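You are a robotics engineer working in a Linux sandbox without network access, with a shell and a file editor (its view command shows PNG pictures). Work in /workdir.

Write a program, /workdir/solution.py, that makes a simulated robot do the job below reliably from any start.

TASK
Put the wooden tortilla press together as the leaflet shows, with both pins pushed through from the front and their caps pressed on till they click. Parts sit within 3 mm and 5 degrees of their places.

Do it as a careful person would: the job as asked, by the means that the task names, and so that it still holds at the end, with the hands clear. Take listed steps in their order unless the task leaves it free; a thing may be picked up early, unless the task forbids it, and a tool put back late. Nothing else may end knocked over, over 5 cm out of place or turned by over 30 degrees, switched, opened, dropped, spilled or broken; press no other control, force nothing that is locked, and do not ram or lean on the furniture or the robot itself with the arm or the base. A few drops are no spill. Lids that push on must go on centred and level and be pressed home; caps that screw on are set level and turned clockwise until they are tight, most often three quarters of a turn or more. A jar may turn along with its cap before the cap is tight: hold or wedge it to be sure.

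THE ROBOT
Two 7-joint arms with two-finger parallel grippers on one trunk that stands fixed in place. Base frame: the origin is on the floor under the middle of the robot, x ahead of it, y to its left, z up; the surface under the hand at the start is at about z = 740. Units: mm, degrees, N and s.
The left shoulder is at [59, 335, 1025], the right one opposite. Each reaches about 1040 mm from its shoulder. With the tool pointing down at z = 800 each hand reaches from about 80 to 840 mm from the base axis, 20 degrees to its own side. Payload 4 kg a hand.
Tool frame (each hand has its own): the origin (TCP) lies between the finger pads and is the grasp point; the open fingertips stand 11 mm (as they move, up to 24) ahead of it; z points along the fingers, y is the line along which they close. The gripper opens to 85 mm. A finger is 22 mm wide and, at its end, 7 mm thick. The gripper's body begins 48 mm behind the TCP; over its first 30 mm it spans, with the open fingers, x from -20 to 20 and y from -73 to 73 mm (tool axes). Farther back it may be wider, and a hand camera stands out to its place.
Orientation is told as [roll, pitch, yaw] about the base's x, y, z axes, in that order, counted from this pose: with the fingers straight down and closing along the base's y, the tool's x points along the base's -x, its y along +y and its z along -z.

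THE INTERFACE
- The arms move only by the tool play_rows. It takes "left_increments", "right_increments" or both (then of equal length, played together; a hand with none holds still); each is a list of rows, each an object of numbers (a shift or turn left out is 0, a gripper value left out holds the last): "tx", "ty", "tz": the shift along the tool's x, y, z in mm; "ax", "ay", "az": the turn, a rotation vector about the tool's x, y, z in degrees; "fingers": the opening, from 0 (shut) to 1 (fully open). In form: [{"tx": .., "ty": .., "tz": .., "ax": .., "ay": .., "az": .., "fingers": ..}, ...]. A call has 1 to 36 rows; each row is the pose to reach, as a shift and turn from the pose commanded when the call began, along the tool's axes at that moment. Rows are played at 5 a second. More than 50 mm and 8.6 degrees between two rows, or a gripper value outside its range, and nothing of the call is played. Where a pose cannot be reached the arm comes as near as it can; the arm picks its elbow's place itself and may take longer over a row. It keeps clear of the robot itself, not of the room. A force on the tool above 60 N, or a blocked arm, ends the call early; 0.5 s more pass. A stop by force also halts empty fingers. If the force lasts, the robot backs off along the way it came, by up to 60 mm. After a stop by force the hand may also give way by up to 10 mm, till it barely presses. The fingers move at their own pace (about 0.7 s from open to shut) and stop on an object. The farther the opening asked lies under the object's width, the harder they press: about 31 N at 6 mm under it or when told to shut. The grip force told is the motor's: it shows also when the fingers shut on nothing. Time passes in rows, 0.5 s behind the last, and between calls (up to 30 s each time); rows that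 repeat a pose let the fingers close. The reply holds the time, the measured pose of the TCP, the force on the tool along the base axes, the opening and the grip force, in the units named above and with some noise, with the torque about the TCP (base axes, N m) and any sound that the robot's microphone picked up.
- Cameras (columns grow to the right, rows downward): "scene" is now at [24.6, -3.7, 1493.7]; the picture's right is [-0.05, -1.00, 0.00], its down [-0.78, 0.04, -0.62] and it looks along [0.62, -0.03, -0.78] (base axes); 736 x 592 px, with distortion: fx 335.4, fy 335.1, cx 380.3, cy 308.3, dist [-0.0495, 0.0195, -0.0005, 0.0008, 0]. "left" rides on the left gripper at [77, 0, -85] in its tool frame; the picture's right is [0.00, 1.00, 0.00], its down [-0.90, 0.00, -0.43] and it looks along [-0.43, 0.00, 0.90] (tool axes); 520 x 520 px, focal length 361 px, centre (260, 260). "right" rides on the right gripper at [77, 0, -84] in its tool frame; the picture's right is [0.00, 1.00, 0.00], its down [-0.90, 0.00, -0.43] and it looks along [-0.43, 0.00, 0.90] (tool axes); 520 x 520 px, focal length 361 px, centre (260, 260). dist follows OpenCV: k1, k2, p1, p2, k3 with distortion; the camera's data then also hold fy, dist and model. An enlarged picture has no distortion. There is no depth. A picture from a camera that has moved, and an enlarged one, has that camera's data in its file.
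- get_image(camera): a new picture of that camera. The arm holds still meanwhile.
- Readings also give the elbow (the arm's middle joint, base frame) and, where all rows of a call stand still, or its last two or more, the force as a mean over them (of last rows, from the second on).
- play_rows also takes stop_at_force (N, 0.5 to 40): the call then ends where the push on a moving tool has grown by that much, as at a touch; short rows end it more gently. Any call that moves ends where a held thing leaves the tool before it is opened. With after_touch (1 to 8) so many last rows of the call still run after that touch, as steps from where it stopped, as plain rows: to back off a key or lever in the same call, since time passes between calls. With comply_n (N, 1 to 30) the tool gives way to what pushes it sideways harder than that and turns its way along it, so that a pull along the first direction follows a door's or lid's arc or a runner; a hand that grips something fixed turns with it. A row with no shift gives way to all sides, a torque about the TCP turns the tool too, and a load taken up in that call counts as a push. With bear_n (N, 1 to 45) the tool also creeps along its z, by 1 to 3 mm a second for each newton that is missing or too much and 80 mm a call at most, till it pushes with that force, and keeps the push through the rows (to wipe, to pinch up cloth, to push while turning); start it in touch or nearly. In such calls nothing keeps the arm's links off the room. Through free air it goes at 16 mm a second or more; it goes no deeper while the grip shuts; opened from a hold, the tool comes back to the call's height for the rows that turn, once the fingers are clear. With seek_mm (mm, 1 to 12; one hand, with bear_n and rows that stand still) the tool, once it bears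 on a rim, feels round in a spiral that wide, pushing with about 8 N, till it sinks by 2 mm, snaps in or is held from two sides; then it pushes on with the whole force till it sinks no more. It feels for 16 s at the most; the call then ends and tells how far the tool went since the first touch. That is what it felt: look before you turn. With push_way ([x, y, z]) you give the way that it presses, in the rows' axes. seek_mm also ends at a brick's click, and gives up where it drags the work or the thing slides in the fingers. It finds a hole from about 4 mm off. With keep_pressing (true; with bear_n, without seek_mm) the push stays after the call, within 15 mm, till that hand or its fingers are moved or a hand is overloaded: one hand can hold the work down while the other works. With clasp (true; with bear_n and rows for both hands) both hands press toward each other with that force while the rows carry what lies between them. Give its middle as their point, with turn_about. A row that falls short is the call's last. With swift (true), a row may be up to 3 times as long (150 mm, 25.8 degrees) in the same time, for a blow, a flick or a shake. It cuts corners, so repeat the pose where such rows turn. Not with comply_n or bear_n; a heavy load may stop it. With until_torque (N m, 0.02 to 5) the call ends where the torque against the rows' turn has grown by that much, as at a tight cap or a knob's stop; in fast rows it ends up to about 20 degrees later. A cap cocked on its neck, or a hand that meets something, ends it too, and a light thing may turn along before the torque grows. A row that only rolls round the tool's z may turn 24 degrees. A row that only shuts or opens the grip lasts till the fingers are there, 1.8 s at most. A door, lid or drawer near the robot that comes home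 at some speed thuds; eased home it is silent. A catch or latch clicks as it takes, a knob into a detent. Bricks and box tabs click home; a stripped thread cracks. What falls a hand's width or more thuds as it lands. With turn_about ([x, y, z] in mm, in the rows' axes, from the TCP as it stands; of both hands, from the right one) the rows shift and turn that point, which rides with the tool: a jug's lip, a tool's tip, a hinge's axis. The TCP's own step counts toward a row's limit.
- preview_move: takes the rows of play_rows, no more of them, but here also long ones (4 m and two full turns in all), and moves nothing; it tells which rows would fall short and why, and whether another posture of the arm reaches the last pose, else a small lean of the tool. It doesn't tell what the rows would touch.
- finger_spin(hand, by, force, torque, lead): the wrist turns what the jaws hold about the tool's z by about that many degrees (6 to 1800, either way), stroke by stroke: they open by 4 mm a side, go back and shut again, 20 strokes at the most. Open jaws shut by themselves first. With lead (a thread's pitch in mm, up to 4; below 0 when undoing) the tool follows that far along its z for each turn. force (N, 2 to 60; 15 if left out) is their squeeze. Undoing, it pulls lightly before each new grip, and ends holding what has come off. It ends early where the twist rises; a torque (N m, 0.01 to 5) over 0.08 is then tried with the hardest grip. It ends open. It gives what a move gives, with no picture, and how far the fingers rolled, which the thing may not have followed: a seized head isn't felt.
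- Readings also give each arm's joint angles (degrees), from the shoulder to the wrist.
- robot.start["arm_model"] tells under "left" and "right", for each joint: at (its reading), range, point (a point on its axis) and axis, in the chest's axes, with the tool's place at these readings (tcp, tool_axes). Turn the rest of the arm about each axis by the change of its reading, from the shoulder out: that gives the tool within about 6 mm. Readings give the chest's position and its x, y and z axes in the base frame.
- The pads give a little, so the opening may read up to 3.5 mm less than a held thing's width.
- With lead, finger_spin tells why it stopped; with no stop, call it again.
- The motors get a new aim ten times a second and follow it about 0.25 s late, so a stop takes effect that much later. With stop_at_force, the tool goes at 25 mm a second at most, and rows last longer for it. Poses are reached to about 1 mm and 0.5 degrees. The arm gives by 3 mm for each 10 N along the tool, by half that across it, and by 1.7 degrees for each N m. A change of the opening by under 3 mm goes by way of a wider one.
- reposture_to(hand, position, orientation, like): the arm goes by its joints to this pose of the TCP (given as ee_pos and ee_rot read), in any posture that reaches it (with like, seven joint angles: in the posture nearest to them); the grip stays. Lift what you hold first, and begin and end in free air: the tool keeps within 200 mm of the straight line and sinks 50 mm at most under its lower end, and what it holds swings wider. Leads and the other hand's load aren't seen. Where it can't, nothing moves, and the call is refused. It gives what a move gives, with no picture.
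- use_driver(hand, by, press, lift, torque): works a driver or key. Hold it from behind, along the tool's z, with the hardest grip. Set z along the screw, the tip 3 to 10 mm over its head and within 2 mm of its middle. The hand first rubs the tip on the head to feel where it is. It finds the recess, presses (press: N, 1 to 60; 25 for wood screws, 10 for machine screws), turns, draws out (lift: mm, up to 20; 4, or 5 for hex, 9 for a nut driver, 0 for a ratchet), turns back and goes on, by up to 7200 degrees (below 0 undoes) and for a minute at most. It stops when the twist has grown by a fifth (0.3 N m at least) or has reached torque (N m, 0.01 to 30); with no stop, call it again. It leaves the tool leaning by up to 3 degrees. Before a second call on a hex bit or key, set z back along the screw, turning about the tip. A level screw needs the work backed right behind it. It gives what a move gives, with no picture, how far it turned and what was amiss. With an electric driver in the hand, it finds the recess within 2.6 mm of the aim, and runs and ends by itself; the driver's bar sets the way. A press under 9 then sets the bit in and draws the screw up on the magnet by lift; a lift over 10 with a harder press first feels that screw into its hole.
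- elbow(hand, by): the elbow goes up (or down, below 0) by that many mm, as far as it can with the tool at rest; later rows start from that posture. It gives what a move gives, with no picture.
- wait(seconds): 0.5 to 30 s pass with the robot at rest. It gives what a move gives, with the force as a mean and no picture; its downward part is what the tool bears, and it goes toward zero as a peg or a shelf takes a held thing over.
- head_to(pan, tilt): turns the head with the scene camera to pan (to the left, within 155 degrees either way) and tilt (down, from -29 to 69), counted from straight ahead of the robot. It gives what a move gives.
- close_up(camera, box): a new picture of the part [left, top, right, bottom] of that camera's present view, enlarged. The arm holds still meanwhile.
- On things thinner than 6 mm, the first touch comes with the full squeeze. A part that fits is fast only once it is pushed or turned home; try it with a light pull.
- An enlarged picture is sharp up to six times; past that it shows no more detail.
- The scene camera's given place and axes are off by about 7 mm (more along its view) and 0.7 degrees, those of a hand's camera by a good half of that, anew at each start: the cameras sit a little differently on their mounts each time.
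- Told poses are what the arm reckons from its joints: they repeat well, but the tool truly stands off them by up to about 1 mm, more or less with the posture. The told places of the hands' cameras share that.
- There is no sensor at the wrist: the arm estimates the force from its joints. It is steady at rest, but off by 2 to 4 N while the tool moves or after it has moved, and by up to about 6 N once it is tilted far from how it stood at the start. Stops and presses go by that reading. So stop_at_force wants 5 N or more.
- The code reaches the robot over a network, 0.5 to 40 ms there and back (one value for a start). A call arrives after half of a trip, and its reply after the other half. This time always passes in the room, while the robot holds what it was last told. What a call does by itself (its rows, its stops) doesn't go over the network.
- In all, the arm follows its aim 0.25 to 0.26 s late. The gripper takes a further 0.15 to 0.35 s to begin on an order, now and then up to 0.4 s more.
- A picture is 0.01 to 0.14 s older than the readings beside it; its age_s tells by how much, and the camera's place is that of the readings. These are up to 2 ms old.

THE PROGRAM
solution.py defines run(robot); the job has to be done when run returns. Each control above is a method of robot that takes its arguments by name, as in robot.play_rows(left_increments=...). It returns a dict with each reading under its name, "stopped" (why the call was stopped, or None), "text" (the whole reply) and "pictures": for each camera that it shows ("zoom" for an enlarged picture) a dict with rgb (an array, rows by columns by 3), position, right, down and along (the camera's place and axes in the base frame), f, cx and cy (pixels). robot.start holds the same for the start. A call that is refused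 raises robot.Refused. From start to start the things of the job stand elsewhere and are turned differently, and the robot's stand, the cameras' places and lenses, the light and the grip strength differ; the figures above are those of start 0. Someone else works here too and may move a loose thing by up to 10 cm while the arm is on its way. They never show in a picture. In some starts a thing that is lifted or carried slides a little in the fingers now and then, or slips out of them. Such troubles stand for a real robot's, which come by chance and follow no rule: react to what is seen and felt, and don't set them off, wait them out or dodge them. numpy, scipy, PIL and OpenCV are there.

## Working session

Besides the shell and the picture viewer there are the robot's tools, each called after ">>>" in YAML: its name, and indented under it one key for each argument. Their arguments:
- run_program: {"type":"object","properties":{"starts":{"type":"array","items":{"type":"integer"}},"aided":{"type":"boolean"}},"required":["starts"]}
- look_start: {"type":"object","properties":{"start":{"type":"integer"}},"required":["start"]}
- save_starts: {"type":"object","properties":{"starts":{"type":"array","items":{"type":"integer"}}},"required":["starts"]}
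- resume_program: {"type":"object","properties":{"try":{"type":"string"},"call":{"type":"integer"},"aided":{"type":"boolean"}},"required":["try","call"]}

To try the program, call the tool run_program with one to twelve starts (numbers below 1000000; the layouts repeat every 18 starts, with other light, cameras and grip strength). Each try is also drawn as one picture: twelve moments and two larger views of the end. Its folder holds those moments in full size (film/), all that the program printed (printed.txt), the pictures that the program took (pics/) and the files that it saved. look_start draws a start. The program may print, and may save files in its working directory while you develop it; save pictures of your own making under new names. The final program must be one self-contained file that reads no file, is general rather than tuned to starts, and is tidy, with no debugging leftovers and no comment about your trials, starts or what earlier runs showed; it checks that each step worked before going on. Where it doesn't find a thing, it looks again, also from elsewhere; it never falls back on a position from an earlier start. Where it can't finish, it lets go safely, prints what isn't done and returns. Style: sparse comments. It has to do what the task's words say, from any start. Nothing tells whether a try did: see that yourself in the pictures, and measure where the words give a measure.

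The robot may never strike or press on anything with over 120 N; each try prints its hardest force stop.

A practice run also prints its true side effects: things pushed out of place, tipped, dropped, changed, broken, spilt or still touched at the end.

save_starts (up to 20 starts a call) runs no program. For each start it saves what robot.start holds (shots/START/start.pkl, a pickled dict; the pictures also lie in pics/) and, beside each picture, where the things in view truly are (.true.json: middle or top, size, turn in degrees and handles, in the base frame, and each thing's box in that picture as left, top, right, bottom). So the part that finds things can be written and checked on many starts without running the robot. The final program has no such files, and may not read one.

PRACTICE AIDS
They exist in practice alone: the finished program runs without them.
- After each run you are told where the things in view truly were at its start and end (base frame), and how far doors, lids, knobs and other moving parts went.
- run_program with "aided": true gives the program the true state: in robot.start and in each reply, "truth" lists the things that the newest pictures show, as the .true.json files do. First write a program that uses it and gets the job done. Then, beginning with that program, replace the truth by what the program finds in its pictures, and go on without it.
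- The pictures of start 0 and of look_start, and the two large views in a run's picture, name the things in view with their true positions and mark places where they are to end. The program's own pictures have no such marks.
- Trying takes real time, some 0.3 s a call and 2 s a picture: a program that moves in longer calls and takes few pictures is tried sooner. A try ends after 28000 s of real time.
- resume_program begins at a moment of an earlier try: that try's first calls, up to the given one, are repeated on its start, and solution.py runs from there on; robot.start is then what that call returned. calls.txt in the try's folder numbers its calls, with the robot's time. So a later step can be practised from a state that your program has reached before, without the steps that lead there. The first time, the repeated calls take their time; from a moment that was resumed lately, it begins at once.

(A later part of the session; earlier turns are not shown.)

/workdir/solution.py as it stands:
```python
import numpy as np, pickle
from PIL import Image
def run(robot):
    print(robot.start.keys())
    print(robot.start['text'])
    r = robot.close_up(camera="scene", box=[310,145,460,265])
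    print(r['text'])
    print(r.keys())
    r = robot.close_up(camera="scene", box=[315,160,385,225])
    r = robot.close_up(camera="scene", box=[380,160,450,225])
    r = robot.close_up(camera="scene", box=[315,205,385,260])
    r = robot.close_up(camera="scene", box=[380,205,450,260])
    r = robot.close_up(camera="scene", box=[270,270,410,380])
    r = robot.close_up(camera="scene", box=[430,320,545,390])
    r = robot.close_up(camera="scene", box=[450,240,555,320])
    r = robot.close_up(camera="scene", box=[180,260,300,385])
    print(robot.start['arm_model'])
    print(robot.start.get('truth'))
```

View /tmp/m0.png

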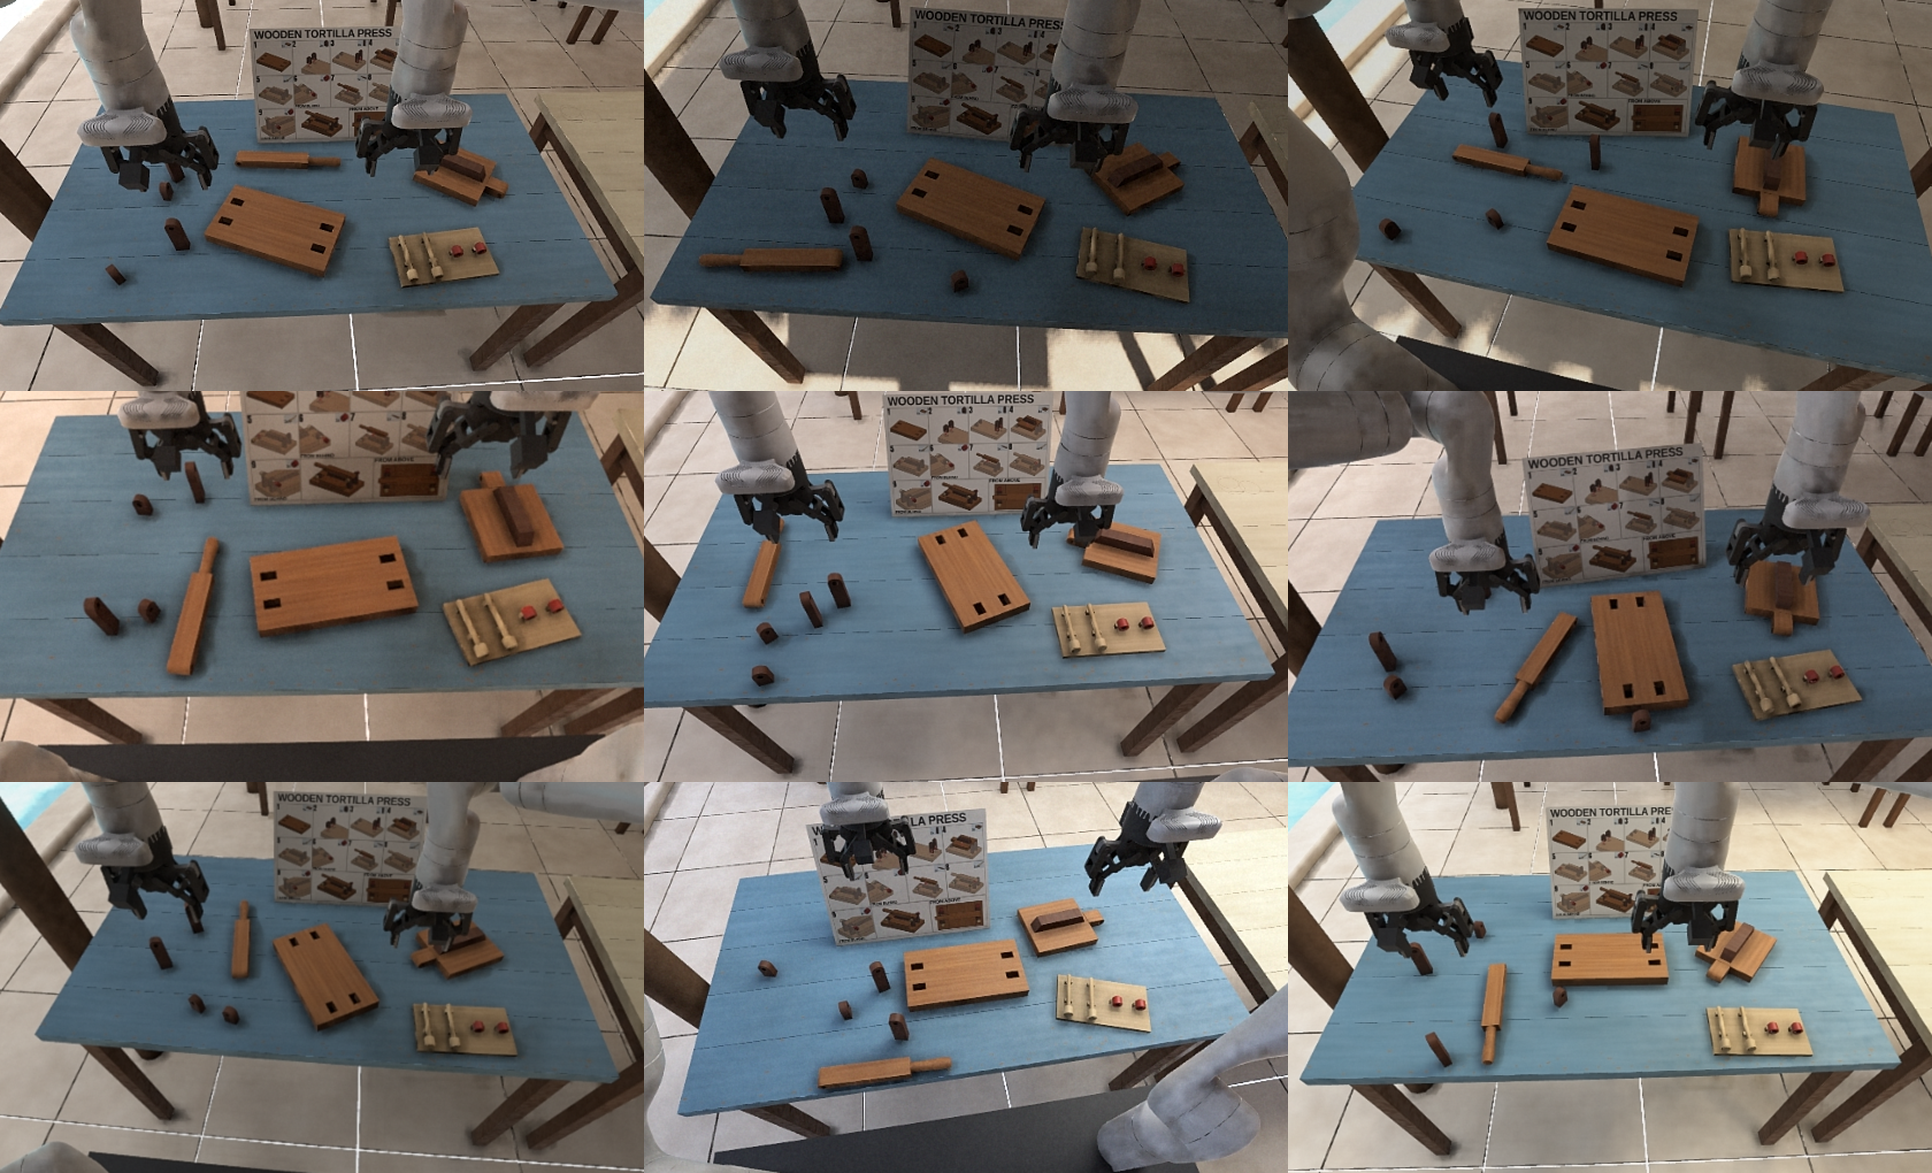

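View /tmp/m1.png

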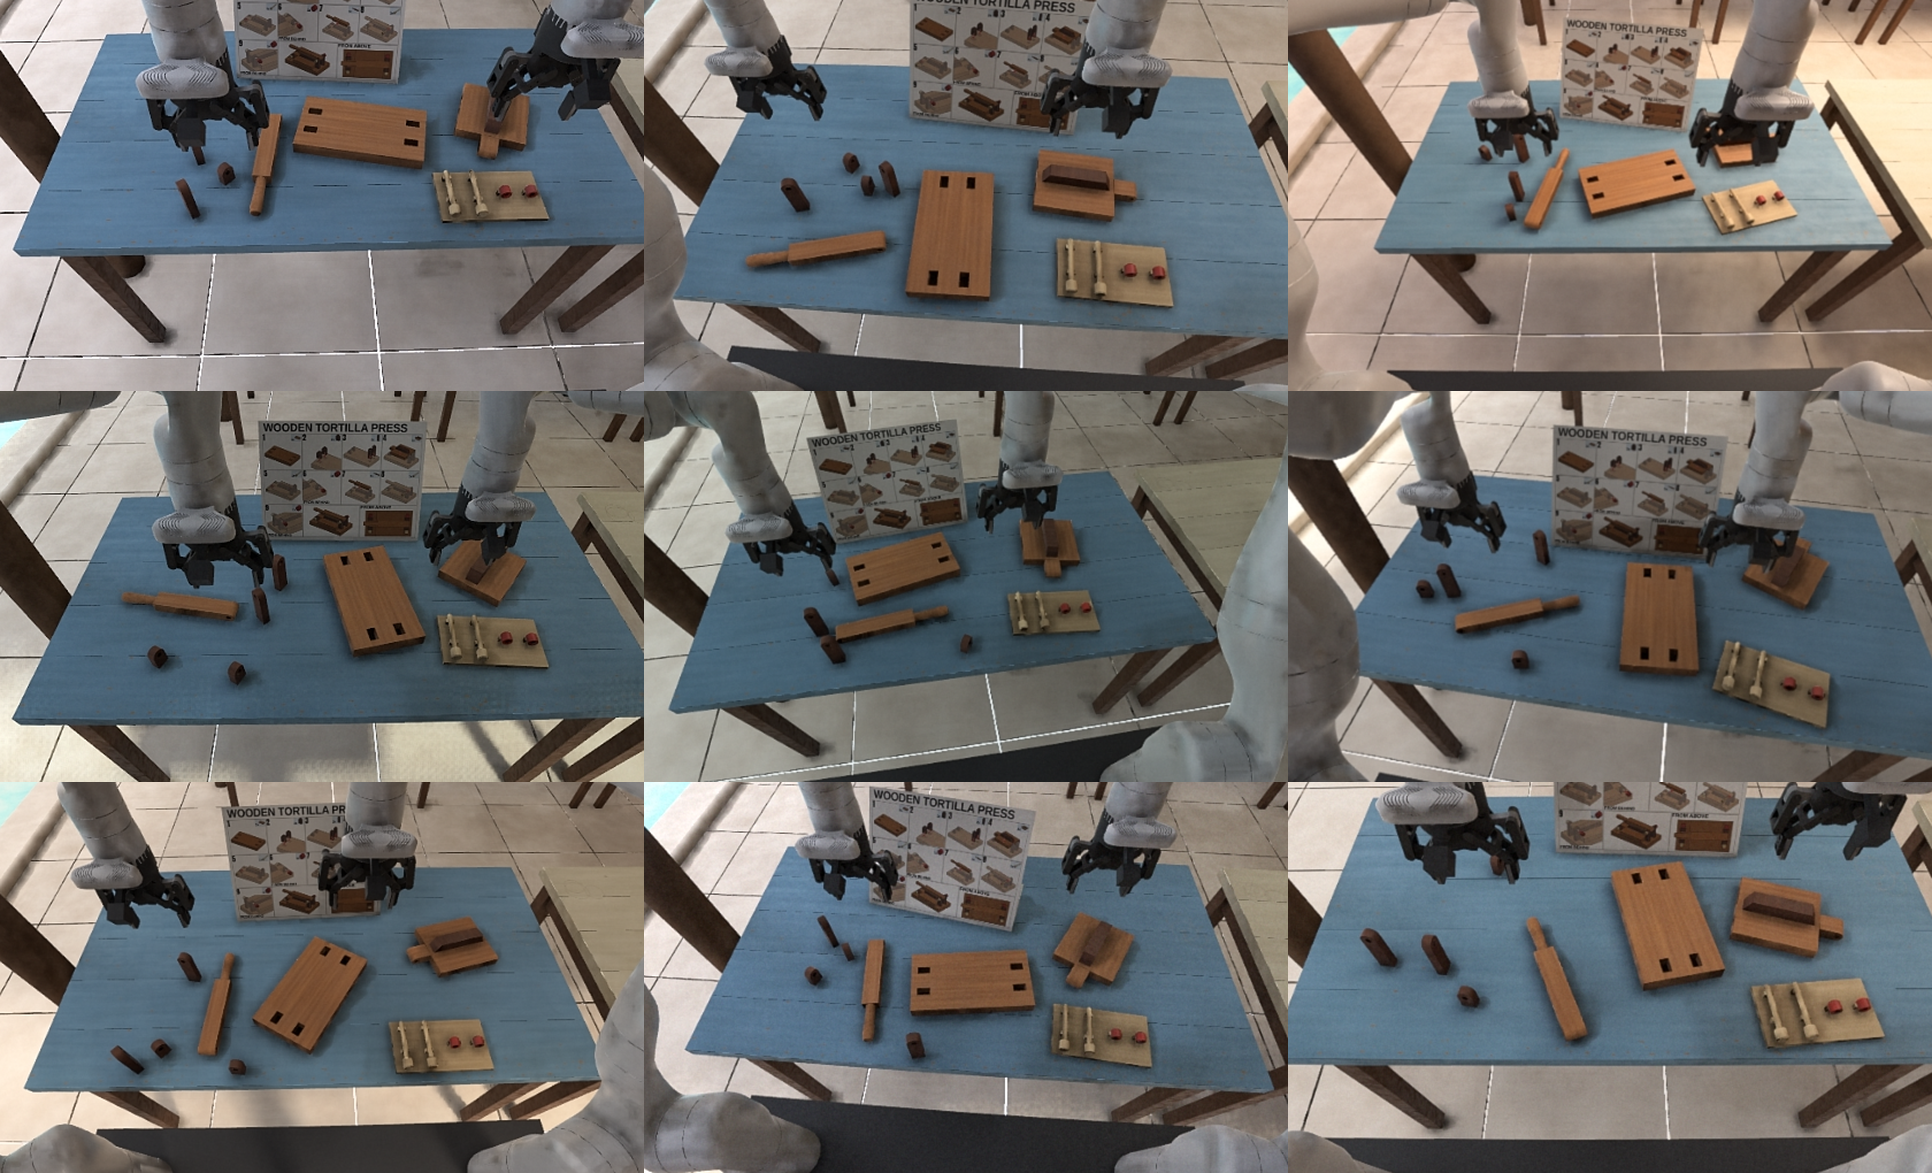

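```bash
mkdir -p /workdir/dev; cd /workdir; cat > dev/lib0.py <<'EOF'
import numpy as np, pickle
from scipy.spatial.transform import Rotation as Rot
R0 = np.diag([-1., 1., -1.])
def Rof(rpy): return Rot.from_euler('xyz', rpy, degrees=True).as_matrix() @ R0
def down(yaw): return Rof([0, 0, yaw])
class Bot:
    def __init__(s, robot):
        s.r = robot; s.last = robot.start
        s.cmd = {h: (np.array(robot.start[h+'_ee_pos'], float), Rof(robot.start[h+'_ee_rot'])) for h in ('left','right')}
        s.log = []
    def meas(s, h): return np.array(s.last[h+'_ee_pos'], float), Rof(s.last[h+'_ee_rot'])
    def go(s, h, p, R=None, f=None, step=40, ang=7.5, hold=1, **kw):
        p0, Ra = s.cmd[h]
        if R is None: R = Ra
        p = np.array(p, float)
        rv = Rot.from_matrix(Ra.T @ R).as_rotvec(degrees=True)
        n = max(1, int(np.ceil(max(np.linalg.norm(p-p0)/step, np.linalg.norm(rv)/ang))))
        d = Ra.T @ (p-p0)
        assert n+hold <= 36
        rows = []
        for i in list(range(1, n+1)) + [n]*hold:
            row = dict(zip(('tx','ty','tz','ax','ay','az'), map(float, np.r_[d, rv]*i/n)))
            if f is not None: row['fingers'] = f
            rows.append(row)
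        s.last = s.r.play_rows(**{h+'_increments': rows}, **kw)
        s.cmd[h] = (p, R)
        pm, Rm = s.meas(h)
        if s.last['stopped'] or np.linalg.norm(pm-p) > 2: print('OFF', h, p, pm, s.last['stopped'])
        return s.last
    def pic(s, cam, name, box=None):
        r = s.r.get_image(camera=cam) if box is None else s.r.close_up(camera=cam, box=box)
        pc = r['pictures'][cam if box is None else 'zoom']
        s.log.append(dict(name=name, cam=cam, pic=pc, truth=r.get('truth'), pose=s.meas(cam) if cam!='scene' else None))
        return pc
    def save(s): pickle.dump(s.log, open('log.pkl','wb'))
def look_pose(target, dist, yaw, tilt):
    # tool pose so that the hand camera looks at target from dist, tilted by tilt from straight down, facing yaw
    R = Rot.from_euler('z', yaw, degrees=True).as_matrix() @ Rot.from_euler('y', 25.46-tilt, degrees=True).as_matrix() @ R0
    al = R @ np.array([-0.43, 0, 0.903])
    cam = np.array(target, float) - al*dist
    return cam - R @ np.array([77, 0, -85.]), R
EOF
cat dev/lib0.py > solution.py; cat >> solution.py <<'EOF'
def run(robot):
    b = Bot(robot)
    T = robot.start['truth']
    print(robot.start['pictures']['scene'].keys())
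    r = b.go('left', [400, 400, 1050]); print(r['text']); print(r.keys(), r['pictures'].keys())
    b.go('right', [400, -400, 1050])
    b.pic('scene', 'scene')
    for i,bx in enumerate([[300,100,480,240]]): b.pic('scene', 'leaf', bx)
    # leaflet
    b.go('right', *look_pose([756-20,-65,860], 400, 0, 65))
    b.pic('right','leaf')
    for y in (40,190): 
        for x in (50,190,330): b.pic('right','leafz',[x,y+40,x+160,y+200])
    b.go('right', *look_pose([450,-22,770], 330, 0, 0)); b.pic('right','base')
    b.go('right', *look_pose([622,-393,770], 300, 0, 0)); b.pic('right','lid')
    b.go('right', *look_pose([372,-350,760], 260, 0, 0)); b.pic('right','rest')
    b.go('left', *look_pose([419,228,760], 330, 0, 0)); b.pic('left','lever')
    b.save()
EOF
```

```text
(no output)
```

>>> run_program:
  starts: [3]
  aided: true

```text
start 3: the program ran to its end; ended at 17 s after 20 calls; force stops 0; side effects: none; picture: runs/003_start3/film.png
truly, at the start (base frame, mm): wooden press base middle [450.0, -22.0, 755.0], turned -81.0 degrees; short hinge block middle [396.0, 311.0, 765.0], turned 158.0 degrees; tall lever post middle [682.0, 255.0, 792.0], turned -176.0 degrees; short hinge block middle [646.0, 369.0, 765.0], turned -97.0 degrees; tall lever post middle [371.0, 380.0, 792.0], turned -177.0 degrees; wooden press lid middle [622.0, -393.0, 766.0], turned -173.0 degrees; wooden press lever middle [419.0, 228.0, 753.0], turned 174.0 degrees; wooden hinge pin middle [352.0, -268.0, 761.0], turned -76.0 degrees; wooden hinge pin middle [365.0, -321.0, 761.0], turned -76.0 degrees; pin cap middle [379.0, -380.0, 761.0], turned -76.0 degrees; pin cap middle [392.0, -433.0, 761.0], turned -76.0 degrees; pin rest middle [372.0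, -350.0, 750.0], turned -76.0 degrees; leaflet middle [756.0, -65.0, 873.0], turned -89.0 degrees
truly, at the end (base frame, mm): wooden press base middle [450.0, -22.0, 755.0], turned -81.0 degrees; short hinge block middle [396.0, 311.0, 765.0], turned 158.0 degrees; tall lever post middle [682.0, 255.0, 792.0], turned -176.0 degrees; short hinge block middle [646.0, 369.0, 765.0], turned -97.0 degrees; tall lever post middle [371.0, 380.0, 792.0], turned -177.0 degrees; wooden press lid middle [622.0, -393.0, 766.0], turned -173.0 degrees; wooden press lever middle [419.0, 228.0, 753.0], turned 174.0 degrees; wooden hinge pin middle [352.0, -268.0, 761.0], turned -76.0 degrees; wooden hinge pin middle [365.0, -321.0, 761.0], turned -76.0 degrees; pin cap middle [379.0, -380.0, 761.0], turned -76.0 degrees; pin cap middle [392.0, -433.0, 761.0], turned -76.0 degrees; pin rest middle [372.0, -350.0, 750.0], turned -76.0 degrees; leaflet middle [756.0, -65.0, 873.0], turned -89.0 degrees
dict_keys(['position', 'right', 'down', 'along', 'f', 'cx', 'cy', 'fy', 'dist', 'model', 'age_s', 'rgb'])
time: 2.4
left_ee_pos: [400.3, 399.9, 1049.9]
left_ee_rot: [0.0, 0.0, -0.1]
left_ft_force: [-0.1, -0.5, 0.0]
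left_wrist_torque: [0.09, -0.01, 0.16]
left_width: 85.3
left_finger_force: 0.1
left_joint angles: [-65.8, 15.6, -67.7, 97.9, 14.8, 76.4, 175.3]
left_elbow: [96.1, 432.0, 1432.0]
right_ee_pos: [414.7, -199.0, 1085.6]
right_ee_rot: [0.0, -0.1, 0.0]
right_ft_force: [-1.1, 0.0, -0.2]
right_wrist_torque: [0.0, -0.09, 0.03]
right_width: 85.3
right_finger_force: 0.1
right_joint angles: [-29.9, 21.8, -71.6, 87.6, 20.8, 85.4, 137.9]
right_elbow: [186.0, -414.0, 1418.0]
left joints allow a turn about the tool's z of: [50.0, -360.0]
chest position: [0.2, -0.3, 1024.8]
chest axes: [[1.0, 0.0001, 0.0], [-0.0001, 1.0, 0.0], [0.0, 0.0, 1.0]]
head pan, tilt: [-1.1, 60.4]
dict_keys(['stopped', 'text', 'time', 'left_ee_pos', 'left_ee_rot', 'left_ft_force', 'left_wrist_torque', 'left_width', 'left_finger_force', 'left_joint angles', 'left_elbow', 'right_ee_pos', 'right_ee_rot', 'right_ft_force', 'right_wrist_torque', 'right_width', 'right_finger_force', 'right_joint angles', 'right_elbow', "left joints allow a turn about the tool's z of", 'chest position', 'chest axes', 'head pan, tilt', 'truth', 'pictures']) dict_keys([])
OFF right [ 654.96480134 -393.          960.20024152] [ 606.4 -291.6  967.7] None
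OFF right [ 404.96713699 -350.          910.19406206] [ 356.5 -249.2  916. ] None
```

```bash
cd /workdir; ls runs/003_start3 runs/003_start3/pics | head -70; cat runs/003_start3/calls.txt; python3 - <<'EOF'
import pickle, numpy as np
from PIL import Image
L=pickle.load(open('runs/003_start3/log.pkl','rb'))
for l in L: print(l['name'],l['cam'],l['pic']['rgb'].shape,l['pic']['f'], l['pose'][0] if l['pose'] else None)
z=[l['pic']['rgb'][::-1,::-1] for l in L if l['name']=='leafz']
Image.fromarray(np.vstack([np.hstack(z[5:2:-1]),np.hstack(z[2::-1])])).save('/tmp/a.png')
z=[l['pic']['rgb'] for l in L if l['name'] in('base','lid','rest','lever')]
Image.fromarray(np.vstack([np.hstack(z[:2]),np.hstack(z[2:])])).save('/tmp/b.png')
EOF
```

```text
runs/003_start3:
calls.txt
film
film.png
log.pkl
pics
printed.txt
solution.py

runs/003_start3/pics:
000_left.json
000_left.png
000_right.json
000_right.png
000_scene.json
000_scene.png
003_scene.json
003_scene.png
004_zoom.json
004_zoom.png
006_right.json
006_right.png
007_zoom.json
007_zoom.png
008_zoom.json
008_zoom.png
009_zoom.json
009_zoom.png
010_zoom.json
010_zoom.png
011_zoom.json
011_zoom.png
012_zoom.json
012_zoom.png
015_right.json
015_right.png
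017_right.json
017_right.png
020_right.json
020_right.png
022_left.json
022_left.png
1 2.4 s play_rows
2 4.3 s play_rows
3 4.4 s get_image
4 4.4 s close_up
5 7.3 s play_rows
6 7.3 s get_image
7 7.3 s close_up
8 7.3 s close_up
9 7.4 s close_up
10 7.4 s close_up
11 7.4 s close_up
12 7.5 s close_up
13 10.0 s play_rows
14 10.0 s get_image
15 13.1 s play_rows
16 13.1 s get_image
17 15.4 s play_rows
18 15.4 s get_image
19 17.3 s play_rows
20 17.3 s get_image
scene scene (592, 736, 3) 391.2 None
leaf scene (589, 736, 3) 1576.6 None
leaf right (520, 520, 3) 361.1 [ 486.6  -64.3 1012.4]
leafz right (520, 520, 3) 1173.5 [ 486.6  -64.3 1012.4]
leafz right (520, 520, 3) 1173.5 [ 486.6  -64.3 1012.4]
leafz right (520, 520, 3) 1173.5 [ 486.6  -64.3 1012.4]
leafz right (520, 520, 3) 1173.5 [ 486.6  -64.3 1012.4]
leafz right (520, 520, 3) 1173.5 [ 486.6  -64.3 1012.4]
leafz right (520, 520, 3) 1173.5 [ 486.6  -64.3 1012.4]
base right (520, 520, 3) 361.1 [482.8 -21.6 990.6]
lid right (520, 520, 3) 361.1 [ 606.4 -291.6  967.7]
rest right (520, 520, 3) 361.1 [ 356.5 -249.2  916. ]
lever left (520, 520, 3) 361.1 [452.3 227.6 979.7]
```

View /tmp/a.png

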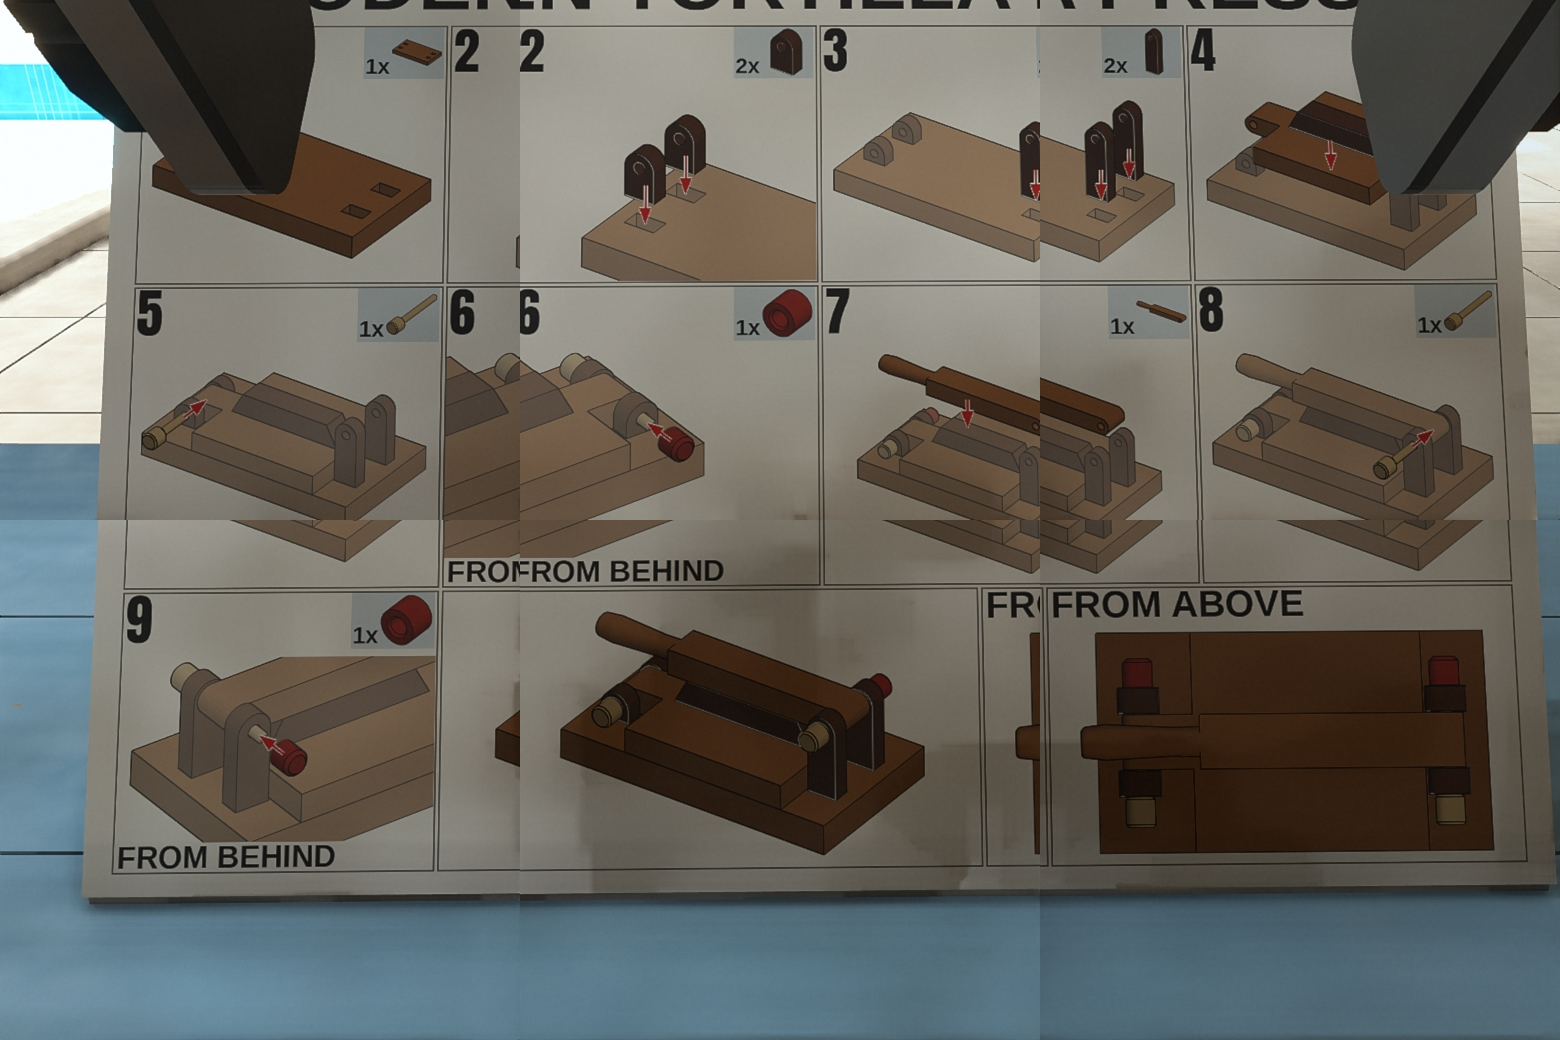

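View /tmp/b.png

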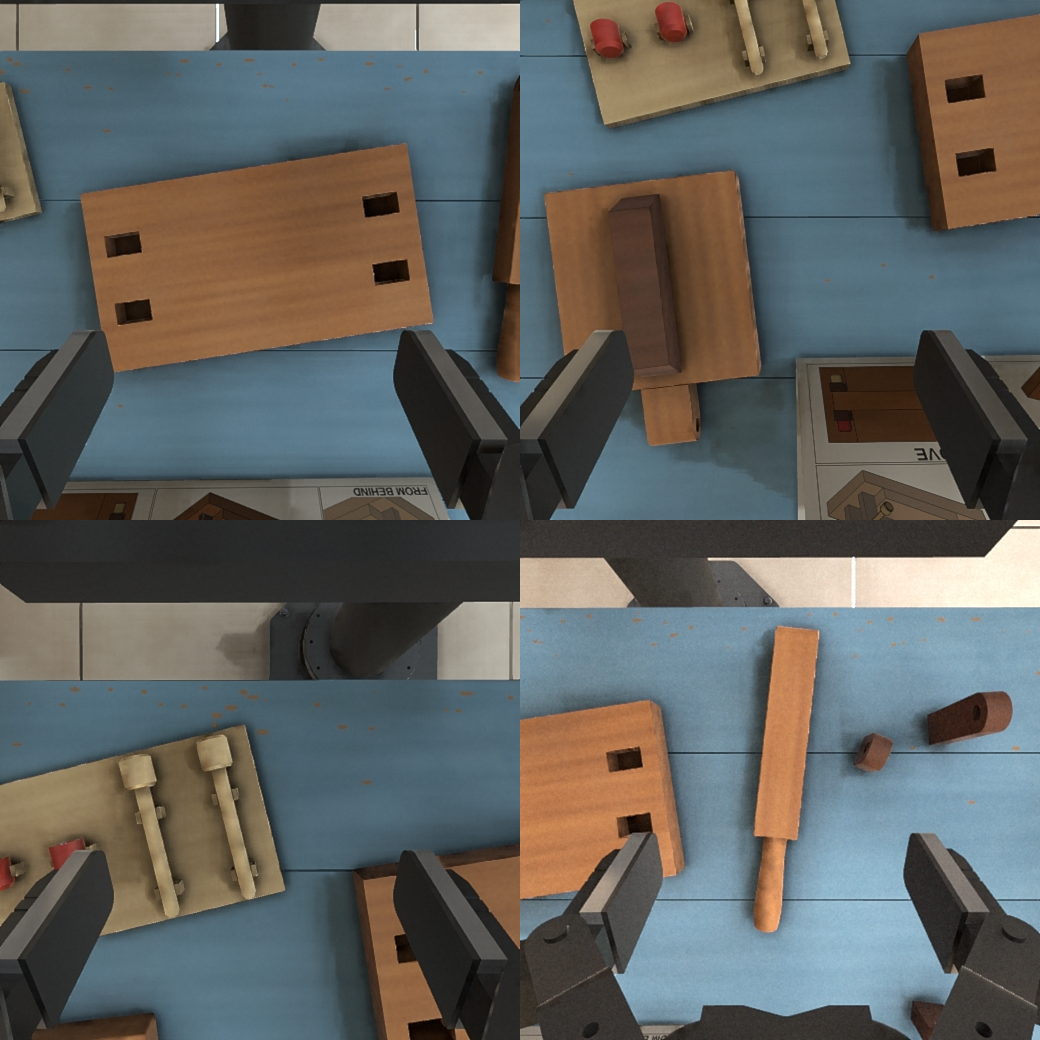

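```bash
cd /workdir; python3 - <<'EOF'
s=open('dev/lib0.py').read()
s=s.replace("""        if s.last['stopped'] or np.linalg.norm(pm-p) > 2: print('OFF', h, p, pm, s.last['stopped'])
""","""        if s.last['stopped'] or np.linalg.norm(pm-p) > 3:
            print('OFF', h, p, pm, s.last['stopped'], [l for l in s.last['text'].split('\\n') if not l.startswith(('left_','right_','chest','head'))], s.last[h+'_joint angles'])
            s.cmd[h] = (pm, Rm)
""")
s+='''
def zoom_at(b, h, name, P, half):
    p, R = b.meas(h)
    c = R.T @ (np.array(P, float) - p) - np.array([77, 0, -85.])
    X = np.array([c[1], c @ [-0.903, 0, -0.43], c @ [-0.43, 0, 0.903]])
    u, v = 260 + 361.1*X[:2]/X[2]; r = max(44, 361.1*half/X[2])
    u, v = np.clip([u, v], r, 520-r)
    return b.pic(h, name, [int(u-r), int(v-r), int(u-r)+int(2*r), int(v-r)+int(2*r)])
def view(b, h, name, P, dist, yaw, tilt, half):
    p, R = look_pose(P, dist, yaw, tilt)
    for _ in range(3):
        b.go(h, p, R)
        if np.linalg.norm(b.meas(h)[0]-p) < 3: break
    return zoom_at(b, h, name, P, half)
'''
open('dev/lib0.py','w').write(s)
EOF
cat dev/lib0.py > solution.py; cat >> solution.py <<'EOF'
def run(robot):
    b = Bot(robot)
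    b.go('left', [400, 400, 1050])
    b.go('right', [400, -400, 1050])
    view(b,'right','base',[450,-22,770],330,0,0,160)
    view(b,'right','base',[450,-22,770],330,60,30,160)
    view(b,'right','base',[450,-22,770],330,-30,30,160)
    view(b,'right','hole',[468,-134,770],250,9,20,60)
    view(b,'right','hole',[432,90,770],250,9,20,60)
    view(b,'right','lid',[622,-393,770],300,7,0,125)
    view(b,'right','lid',[622,-393,770],330,97,60,125)
    view(b,'right','lid',[622,-393,770],330,45,50,125)
    view(b,'right','rest',[372,-350,760],280,14,0,125)
    view(b,'right','pin',[358,-295,760],250,14,0,70)
    view(b,'right','cap',[385,-406,760],250,14,0,50)
    view(b,'right','cap',[385,-406,760],250,14,55,50)
    view(b,'right','cap',[385,-406,760],250,104,55,50)
    view(b,'right','pin',[358,-295,760],250,104,55,70)
    b.go('right', [400, -400, 1050], down(0))
    view(b,'left','lever',[419,228,760],330,-6,0,155)
    view(b,'left','post',[371,380,792],300,-87,55,62)
    view(b,'left','block',[396,311,765],300,-112,50,35)
    view(b,'left','block',[646,369,765],260,-7,65,35)
    view(b,'left','block',[646,369,765],260,-97,65,35)
    view(b,'left','lever',[419,228,760],350,-96,45,155)
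    b.save()
EOF
```

```text
(no output)
```

>>> run_program:
  starts: [3]

```text
start 3: the program ran to its end; ended at 65 s after 60 calls; force stops 1, the hardest at 60 N; side effects: none; picture: runs/004_start3/film.png
truly, at the start (base frame, mm): wooden press base middle [450.0, -22.0, 755.0], turned -81.0 degrees; short hinge block middle [396.0, 311.0, 765.0], turned 158.0 degrees; tall lever post middle [682.0, 255.0, 792.0], turned -176.0 degrees; short hinge block middle [646.0, 369.0, 765.0], turned -97.0 degrees; tall lever post middle [371.0, 380.0, 792.0], turned -177.0 degrees; wooden press lid middle [622.0, -393.0, 766.0], turned -173.0 degrees; wooden press lever middle [419.0, 228.0, 753.0], turned 174.0 degrees; wooden hinge pin middle [352.0, -268.0, 761.0], turned -76.0 degrees; wooden hinge pin middle [365.0, -321.0, 761.0], turned -76.0 degrees; pin cap middle [379.0, -380.0, 761.0], turned -76.0 degrees; pin cap middle [392.0, -433.0, 761.0], turned -76.0 degrees; pin rest middle [372.0, -350.0, 750.0], turned -76.0 degrees; leaflet middle [756.0, -65.0, 873.0], turned -89.0 degrees
truly, at the end (base frame, mm): wooden press base middle [450.0, -22.0, 755.0], turned -81.0 degrees; short hinge block middle [396.0, 311.0, 765.0], turned 158.0 degrees; tall lever post middle [682.0, 255.0, 792.0], turned -176.0 degrees; short hinge block middle [646.0, 369.0, 765.0], turned -97.0 degrees; tall lever post middle [371.0, 380.0, 792.0], turned -177.0 degrees; wooden press lid middle [622.0, -393.0, 766.0], turned -173.0 degrees; wooden press lever middle [419.0, 228.0, 753.0], turned 174.0 degrees; wooden hinge pin middle [352.0, -268.0, 761.0], turned -76.0 degrees; wooden hinge pin middle [365.0, -321.0, 761.0], turned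 -76.0 degrees; pin cap middle [379.0, -380.0, 761.0], turned -76.0 degrees; pin cap middle [392.0, -433.0, 761.0], turned -76.0 degrees; pin rest middle [372.0, -350.0, 750.0], turned -76.0 degrees
a turn about the tool's z of: [0.0, -360.0]"] [-57.1, 87.9, -131.6, 106.6, 62.2, 117.5, 175.5]
OFF left [363.83546491 516.70747343 928.09756113] [393.9 413.2 947. ] None ['time: 49.7', 'left hand out of reach, approached as far as the arm can: row 1 (row 1: joint 6, 7 at its end (1 is at the shoulder); short by 22.0 mm and 7.0 degrees)', "left joints allow a turn about the tool's z of: [0.0, -360.0]"] [-57.3, 87.8, -131.7, 107.2, 62.1, 117.3, 175.3]
OFF left [363.83546491 516.70747343 928.09756113] [392.6 412.9 945.9] None ['time: 50.4', 'left hand out of reach, approached as far as the arm can: row 1 (row 1: joint 6, 7 at its end (1 is at the shoulder); short by 21.0 mm and 6.0 degrees)', "left joints allow a turn about the tool's z of: [0.0, -360.0]"] [-57.4, 87.9, -131.7, 107.4, 62.1, 117.2, 175.2]
OFF left [442.64319306 426.44595395 912.51086149] [392.7 412.  945.8] None ['time: 51.2', 'left hand out of reach, approached as far as the arm can: row 1 (row 1: joint 6, 7 at its end (1 is at the shoulder); short by 8.0 mm and 7.0 degrees)', "left joints allow a turn about the tool's z of: [0.0, -360.0]"] [-57.2, 87.9, -131.7, 107.4, 62.0, 117.3, 175.5]
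OFF left [442.64319306 426.44595395 912.51086149] [392.7 410.7 945.8] None ['time: 51.9', 'left hand out of reach, approached as far as the arm can: row 1 (row 1: joint 6, 7 at its end (1 is at the shoulder); short by 8.0 mm and 7.0 degrees)', "left joints allow a turn about the tool's z of: [0.0, -360.0]"] [-57.1, 87.9, -131.6, 107.5, 62.0, 117.2, 175.4]
OFF left [442.64319306 426.44595395 912.51086149] [392.6 409.9 944.8] None ['time: 52.6', 'left hand out of reach, approached as far as the arm can: row 1 (row 1: joint 6, 7 at its end (1 is at the shoulder); short by 8.0 mm and 7.0 degrees)', "left joints allow a turn about the tool's z of: [0.0, -360.0]"] [-57.1, 88.0, -131.8, 107.9, 62.2, 117.0, 175.6]
OFF left [660.89115827 490.27875163 858.3531264 ] [641.3 468.8 860.4] stopped in row 12 (left hand): the force on the tool passed its limit at 60 N (the readings are from after the stop); the commanded pose is now the measured one ['time: 60.8', "left joints allow a turn about the tool's z of: [60.0, -310.0]", 'the left wrist leant on something, up to 16 N', 'stops so far: 1, the hardest at 60 N', 'stopped in row 12 (left hand): the force on the tool passed its limit at 60 N (the readings are from after the stop); the commanded pose is now the measured one'] [-37.1, 62.1, -16.1, 53.3, 157.4, -82.1, 118.6]
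```

```bash
cd /workdir; cut -c1-330 runs/004_start3/printed.txt | head -12; python3 - <<'EOF'
import pickle, numpy as np
from PIL import Image
L=pickle.load(open('runs/004_start3/log.pkl','rb'))
z=[l['pic']['rgb'][::-1,::-1] for l in L]
print(len(z))
def grid(z,n): 
    z=z+[z[0]*0]*(-len(z)%n)
    return np.vstack([np.hstack(z[i:i+n]) for i in range(0,len(z),n)])
Image.fromarray(grid(z[3:14],4)).save('/tmp/a.png')
Image.fromarray(grid(z[14:20],3)).save('/tmp/b.png')
EOF
```

```text
OFF right [ 654.71908671 -388.98260131  960.20024152] [ 623.  -329.9  953.4] None ['time: 21.5', 'right hand out of reach, approached as far as the arm can: row 13 (row 13: joint 6, 7 at its end (1 is at the shoulder); short by 30.0 mm and 1.0 degrees)', "right joints allow a turn about the tool's z of: [360.0, 0.0]"] [-6.8, 65.
OFF right [ 654.71908671 -388.98260131  960.20024152] [ 624.2 -330.9  952.7] None ['time: 22.2', 'right hand out of reach, approached as far as the arm can: row 1 (row 1: joint 6, 7 at its end (1 is at the shoulder); short by 32.0 mm and 1.0 degrees)', "right joints allow a turn about the tool's z of: [360.0, 0.0]"] [-6.6, 65.2,
OFF right [ 654.71908671 -388.98260131  960.20024152] [ 623.9 -333.9  952.6] None ['time: 22.9', 'right hand out of reach, approached as far as the arm can: row 1 (row 1: joint 6, 7 at its end (1 is at the shoulder); short by 31.0 mm and 1.0 degrees)', "right joints allow a turn about the tool's z of: [360.0, 0.0]"] [-7.3, 64.6,
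OFF right [ 643.23225883 -565.92287137  908.64927639] [ 625.2 -359.9  947.2] None ['time: 24.2', 'right hand out of reach, approached as far as the arm can: row 2 (row 2: joint 6, 7 at its end (1 is at the shoulder); short by 7.0 mm and 3.0 degrees)', "right joints allow a turn about the tool's z of: [360.0, 0.0]"] [-18.4, 69.8,
OFF right [ 643.23225883 -565.92287137  908.64927639] [ 624.7 -363.8  946.3] None ['time: 24.9', 'right hand out of reach, approached as far as the arm can: row 1 (row 1: joint 6, 7 at its end (1 is at the shoulder); short by 13.0 mm and 5.0 degrees)', "right joints allow a turn about the tool's z of: [360.0, 0.0]"] [-20.1, 70.6
OFF right [ 643.23225883 -565.92287137  908.64927639] [ 623.4 -365.9  945. ] None ['time: 25.6', 'right hand out of reach, approached as far as the arm can: row 1 (row 1: joint 6, 7 at its end (1 is at the shoulder); short by 14.0 mm and 6.0 degrees)', "right joints allow a turn about the tool's z of: [360.0, 0.0]"] [-21.1, 71.3
OFF right [ 517.70282328 -497.29717672  936.79612693] [ 553.7 -451.9  939.6] None ['time: 27.4', 'right hand out of reach, approached as far as the arm can: row 5 (row 5: joint 6, 7 at its end (1 is at the shoulder); short by 10.0 mm and 3.0 degrees)', "right joints allow a turn about the tool's z of: [360.0, 0.0]"] [-48.2, 88.6
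OFF right [ 517.70282328 -497.29717672  936.79612693] [ 551.8 -453.7  939.7] None ['time: 28.2', 'right hand out of reach, approached as far as the arm can: row 1 (row 1: joint 6, 7 at its end (1 is at the shoulder); short by 17.0 mm and 5.0 degrees)', "right joints allow a turn about the tool's z of: [360.0, 0.0]"] [-48.7, 88.7
OFF right [ 517.70282328 -497.29717672  936.79612693] [ 549.3 -455.6  938.8] None ['time: 28.9', 'right hand out of reach, approached as far as the arm can: row 1 (row 1: joint 6, 7 at its end (1 is at the shoulder); short by 16.0 mm and 5.0 degrees)', "right joints allow a turn about the tool's z of: [360.0, 0.0]"] [-49.5, 89.1
OFF right [ 291.92003632 -429.20744145  867.41670039] [ 312.2 -425.2  873.6] None ['time: 35.3', 'right hand out of reach, approached as far as the arm can: row 7 (row 7: joint 4 at its end (1 is at the shoulder); short by 5.0 mm and 2.0 degrees)', "right joints allow a turn about the tool's z of: [360.0, -50.0]"] [-92.3, 65.0, 
OFF right [ 291.92003632 -429.20744145  867.41670039] [ 312.6 -425.1  873.4] None ['time: 36.0', 'right hand out of reach, approached as far as the arm can: row 1 (row 1: joint 4 at its end (1 is at the shoulder); short by 11.0 mm and 4.0 degrees)', "right joints allow a turn about the tool's z of: [360.0, -50.0]"] [-92.2, 65.0,
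OFF right [ 291.92003632 -429.20744145  867.41670039] [ 312.6 -425.1  873.4] None ['time: 36.7', 'right hand out of reach, approached as far as the arm can: row 1 (row 1: joint 4 at its end (1 is at the shoulder); short by 11.0 mm and 5.0 degrees)', "right joints allow a turn about the tool's z of: [360.0, -50.0]"] [-92.2, 65.0,
20
```

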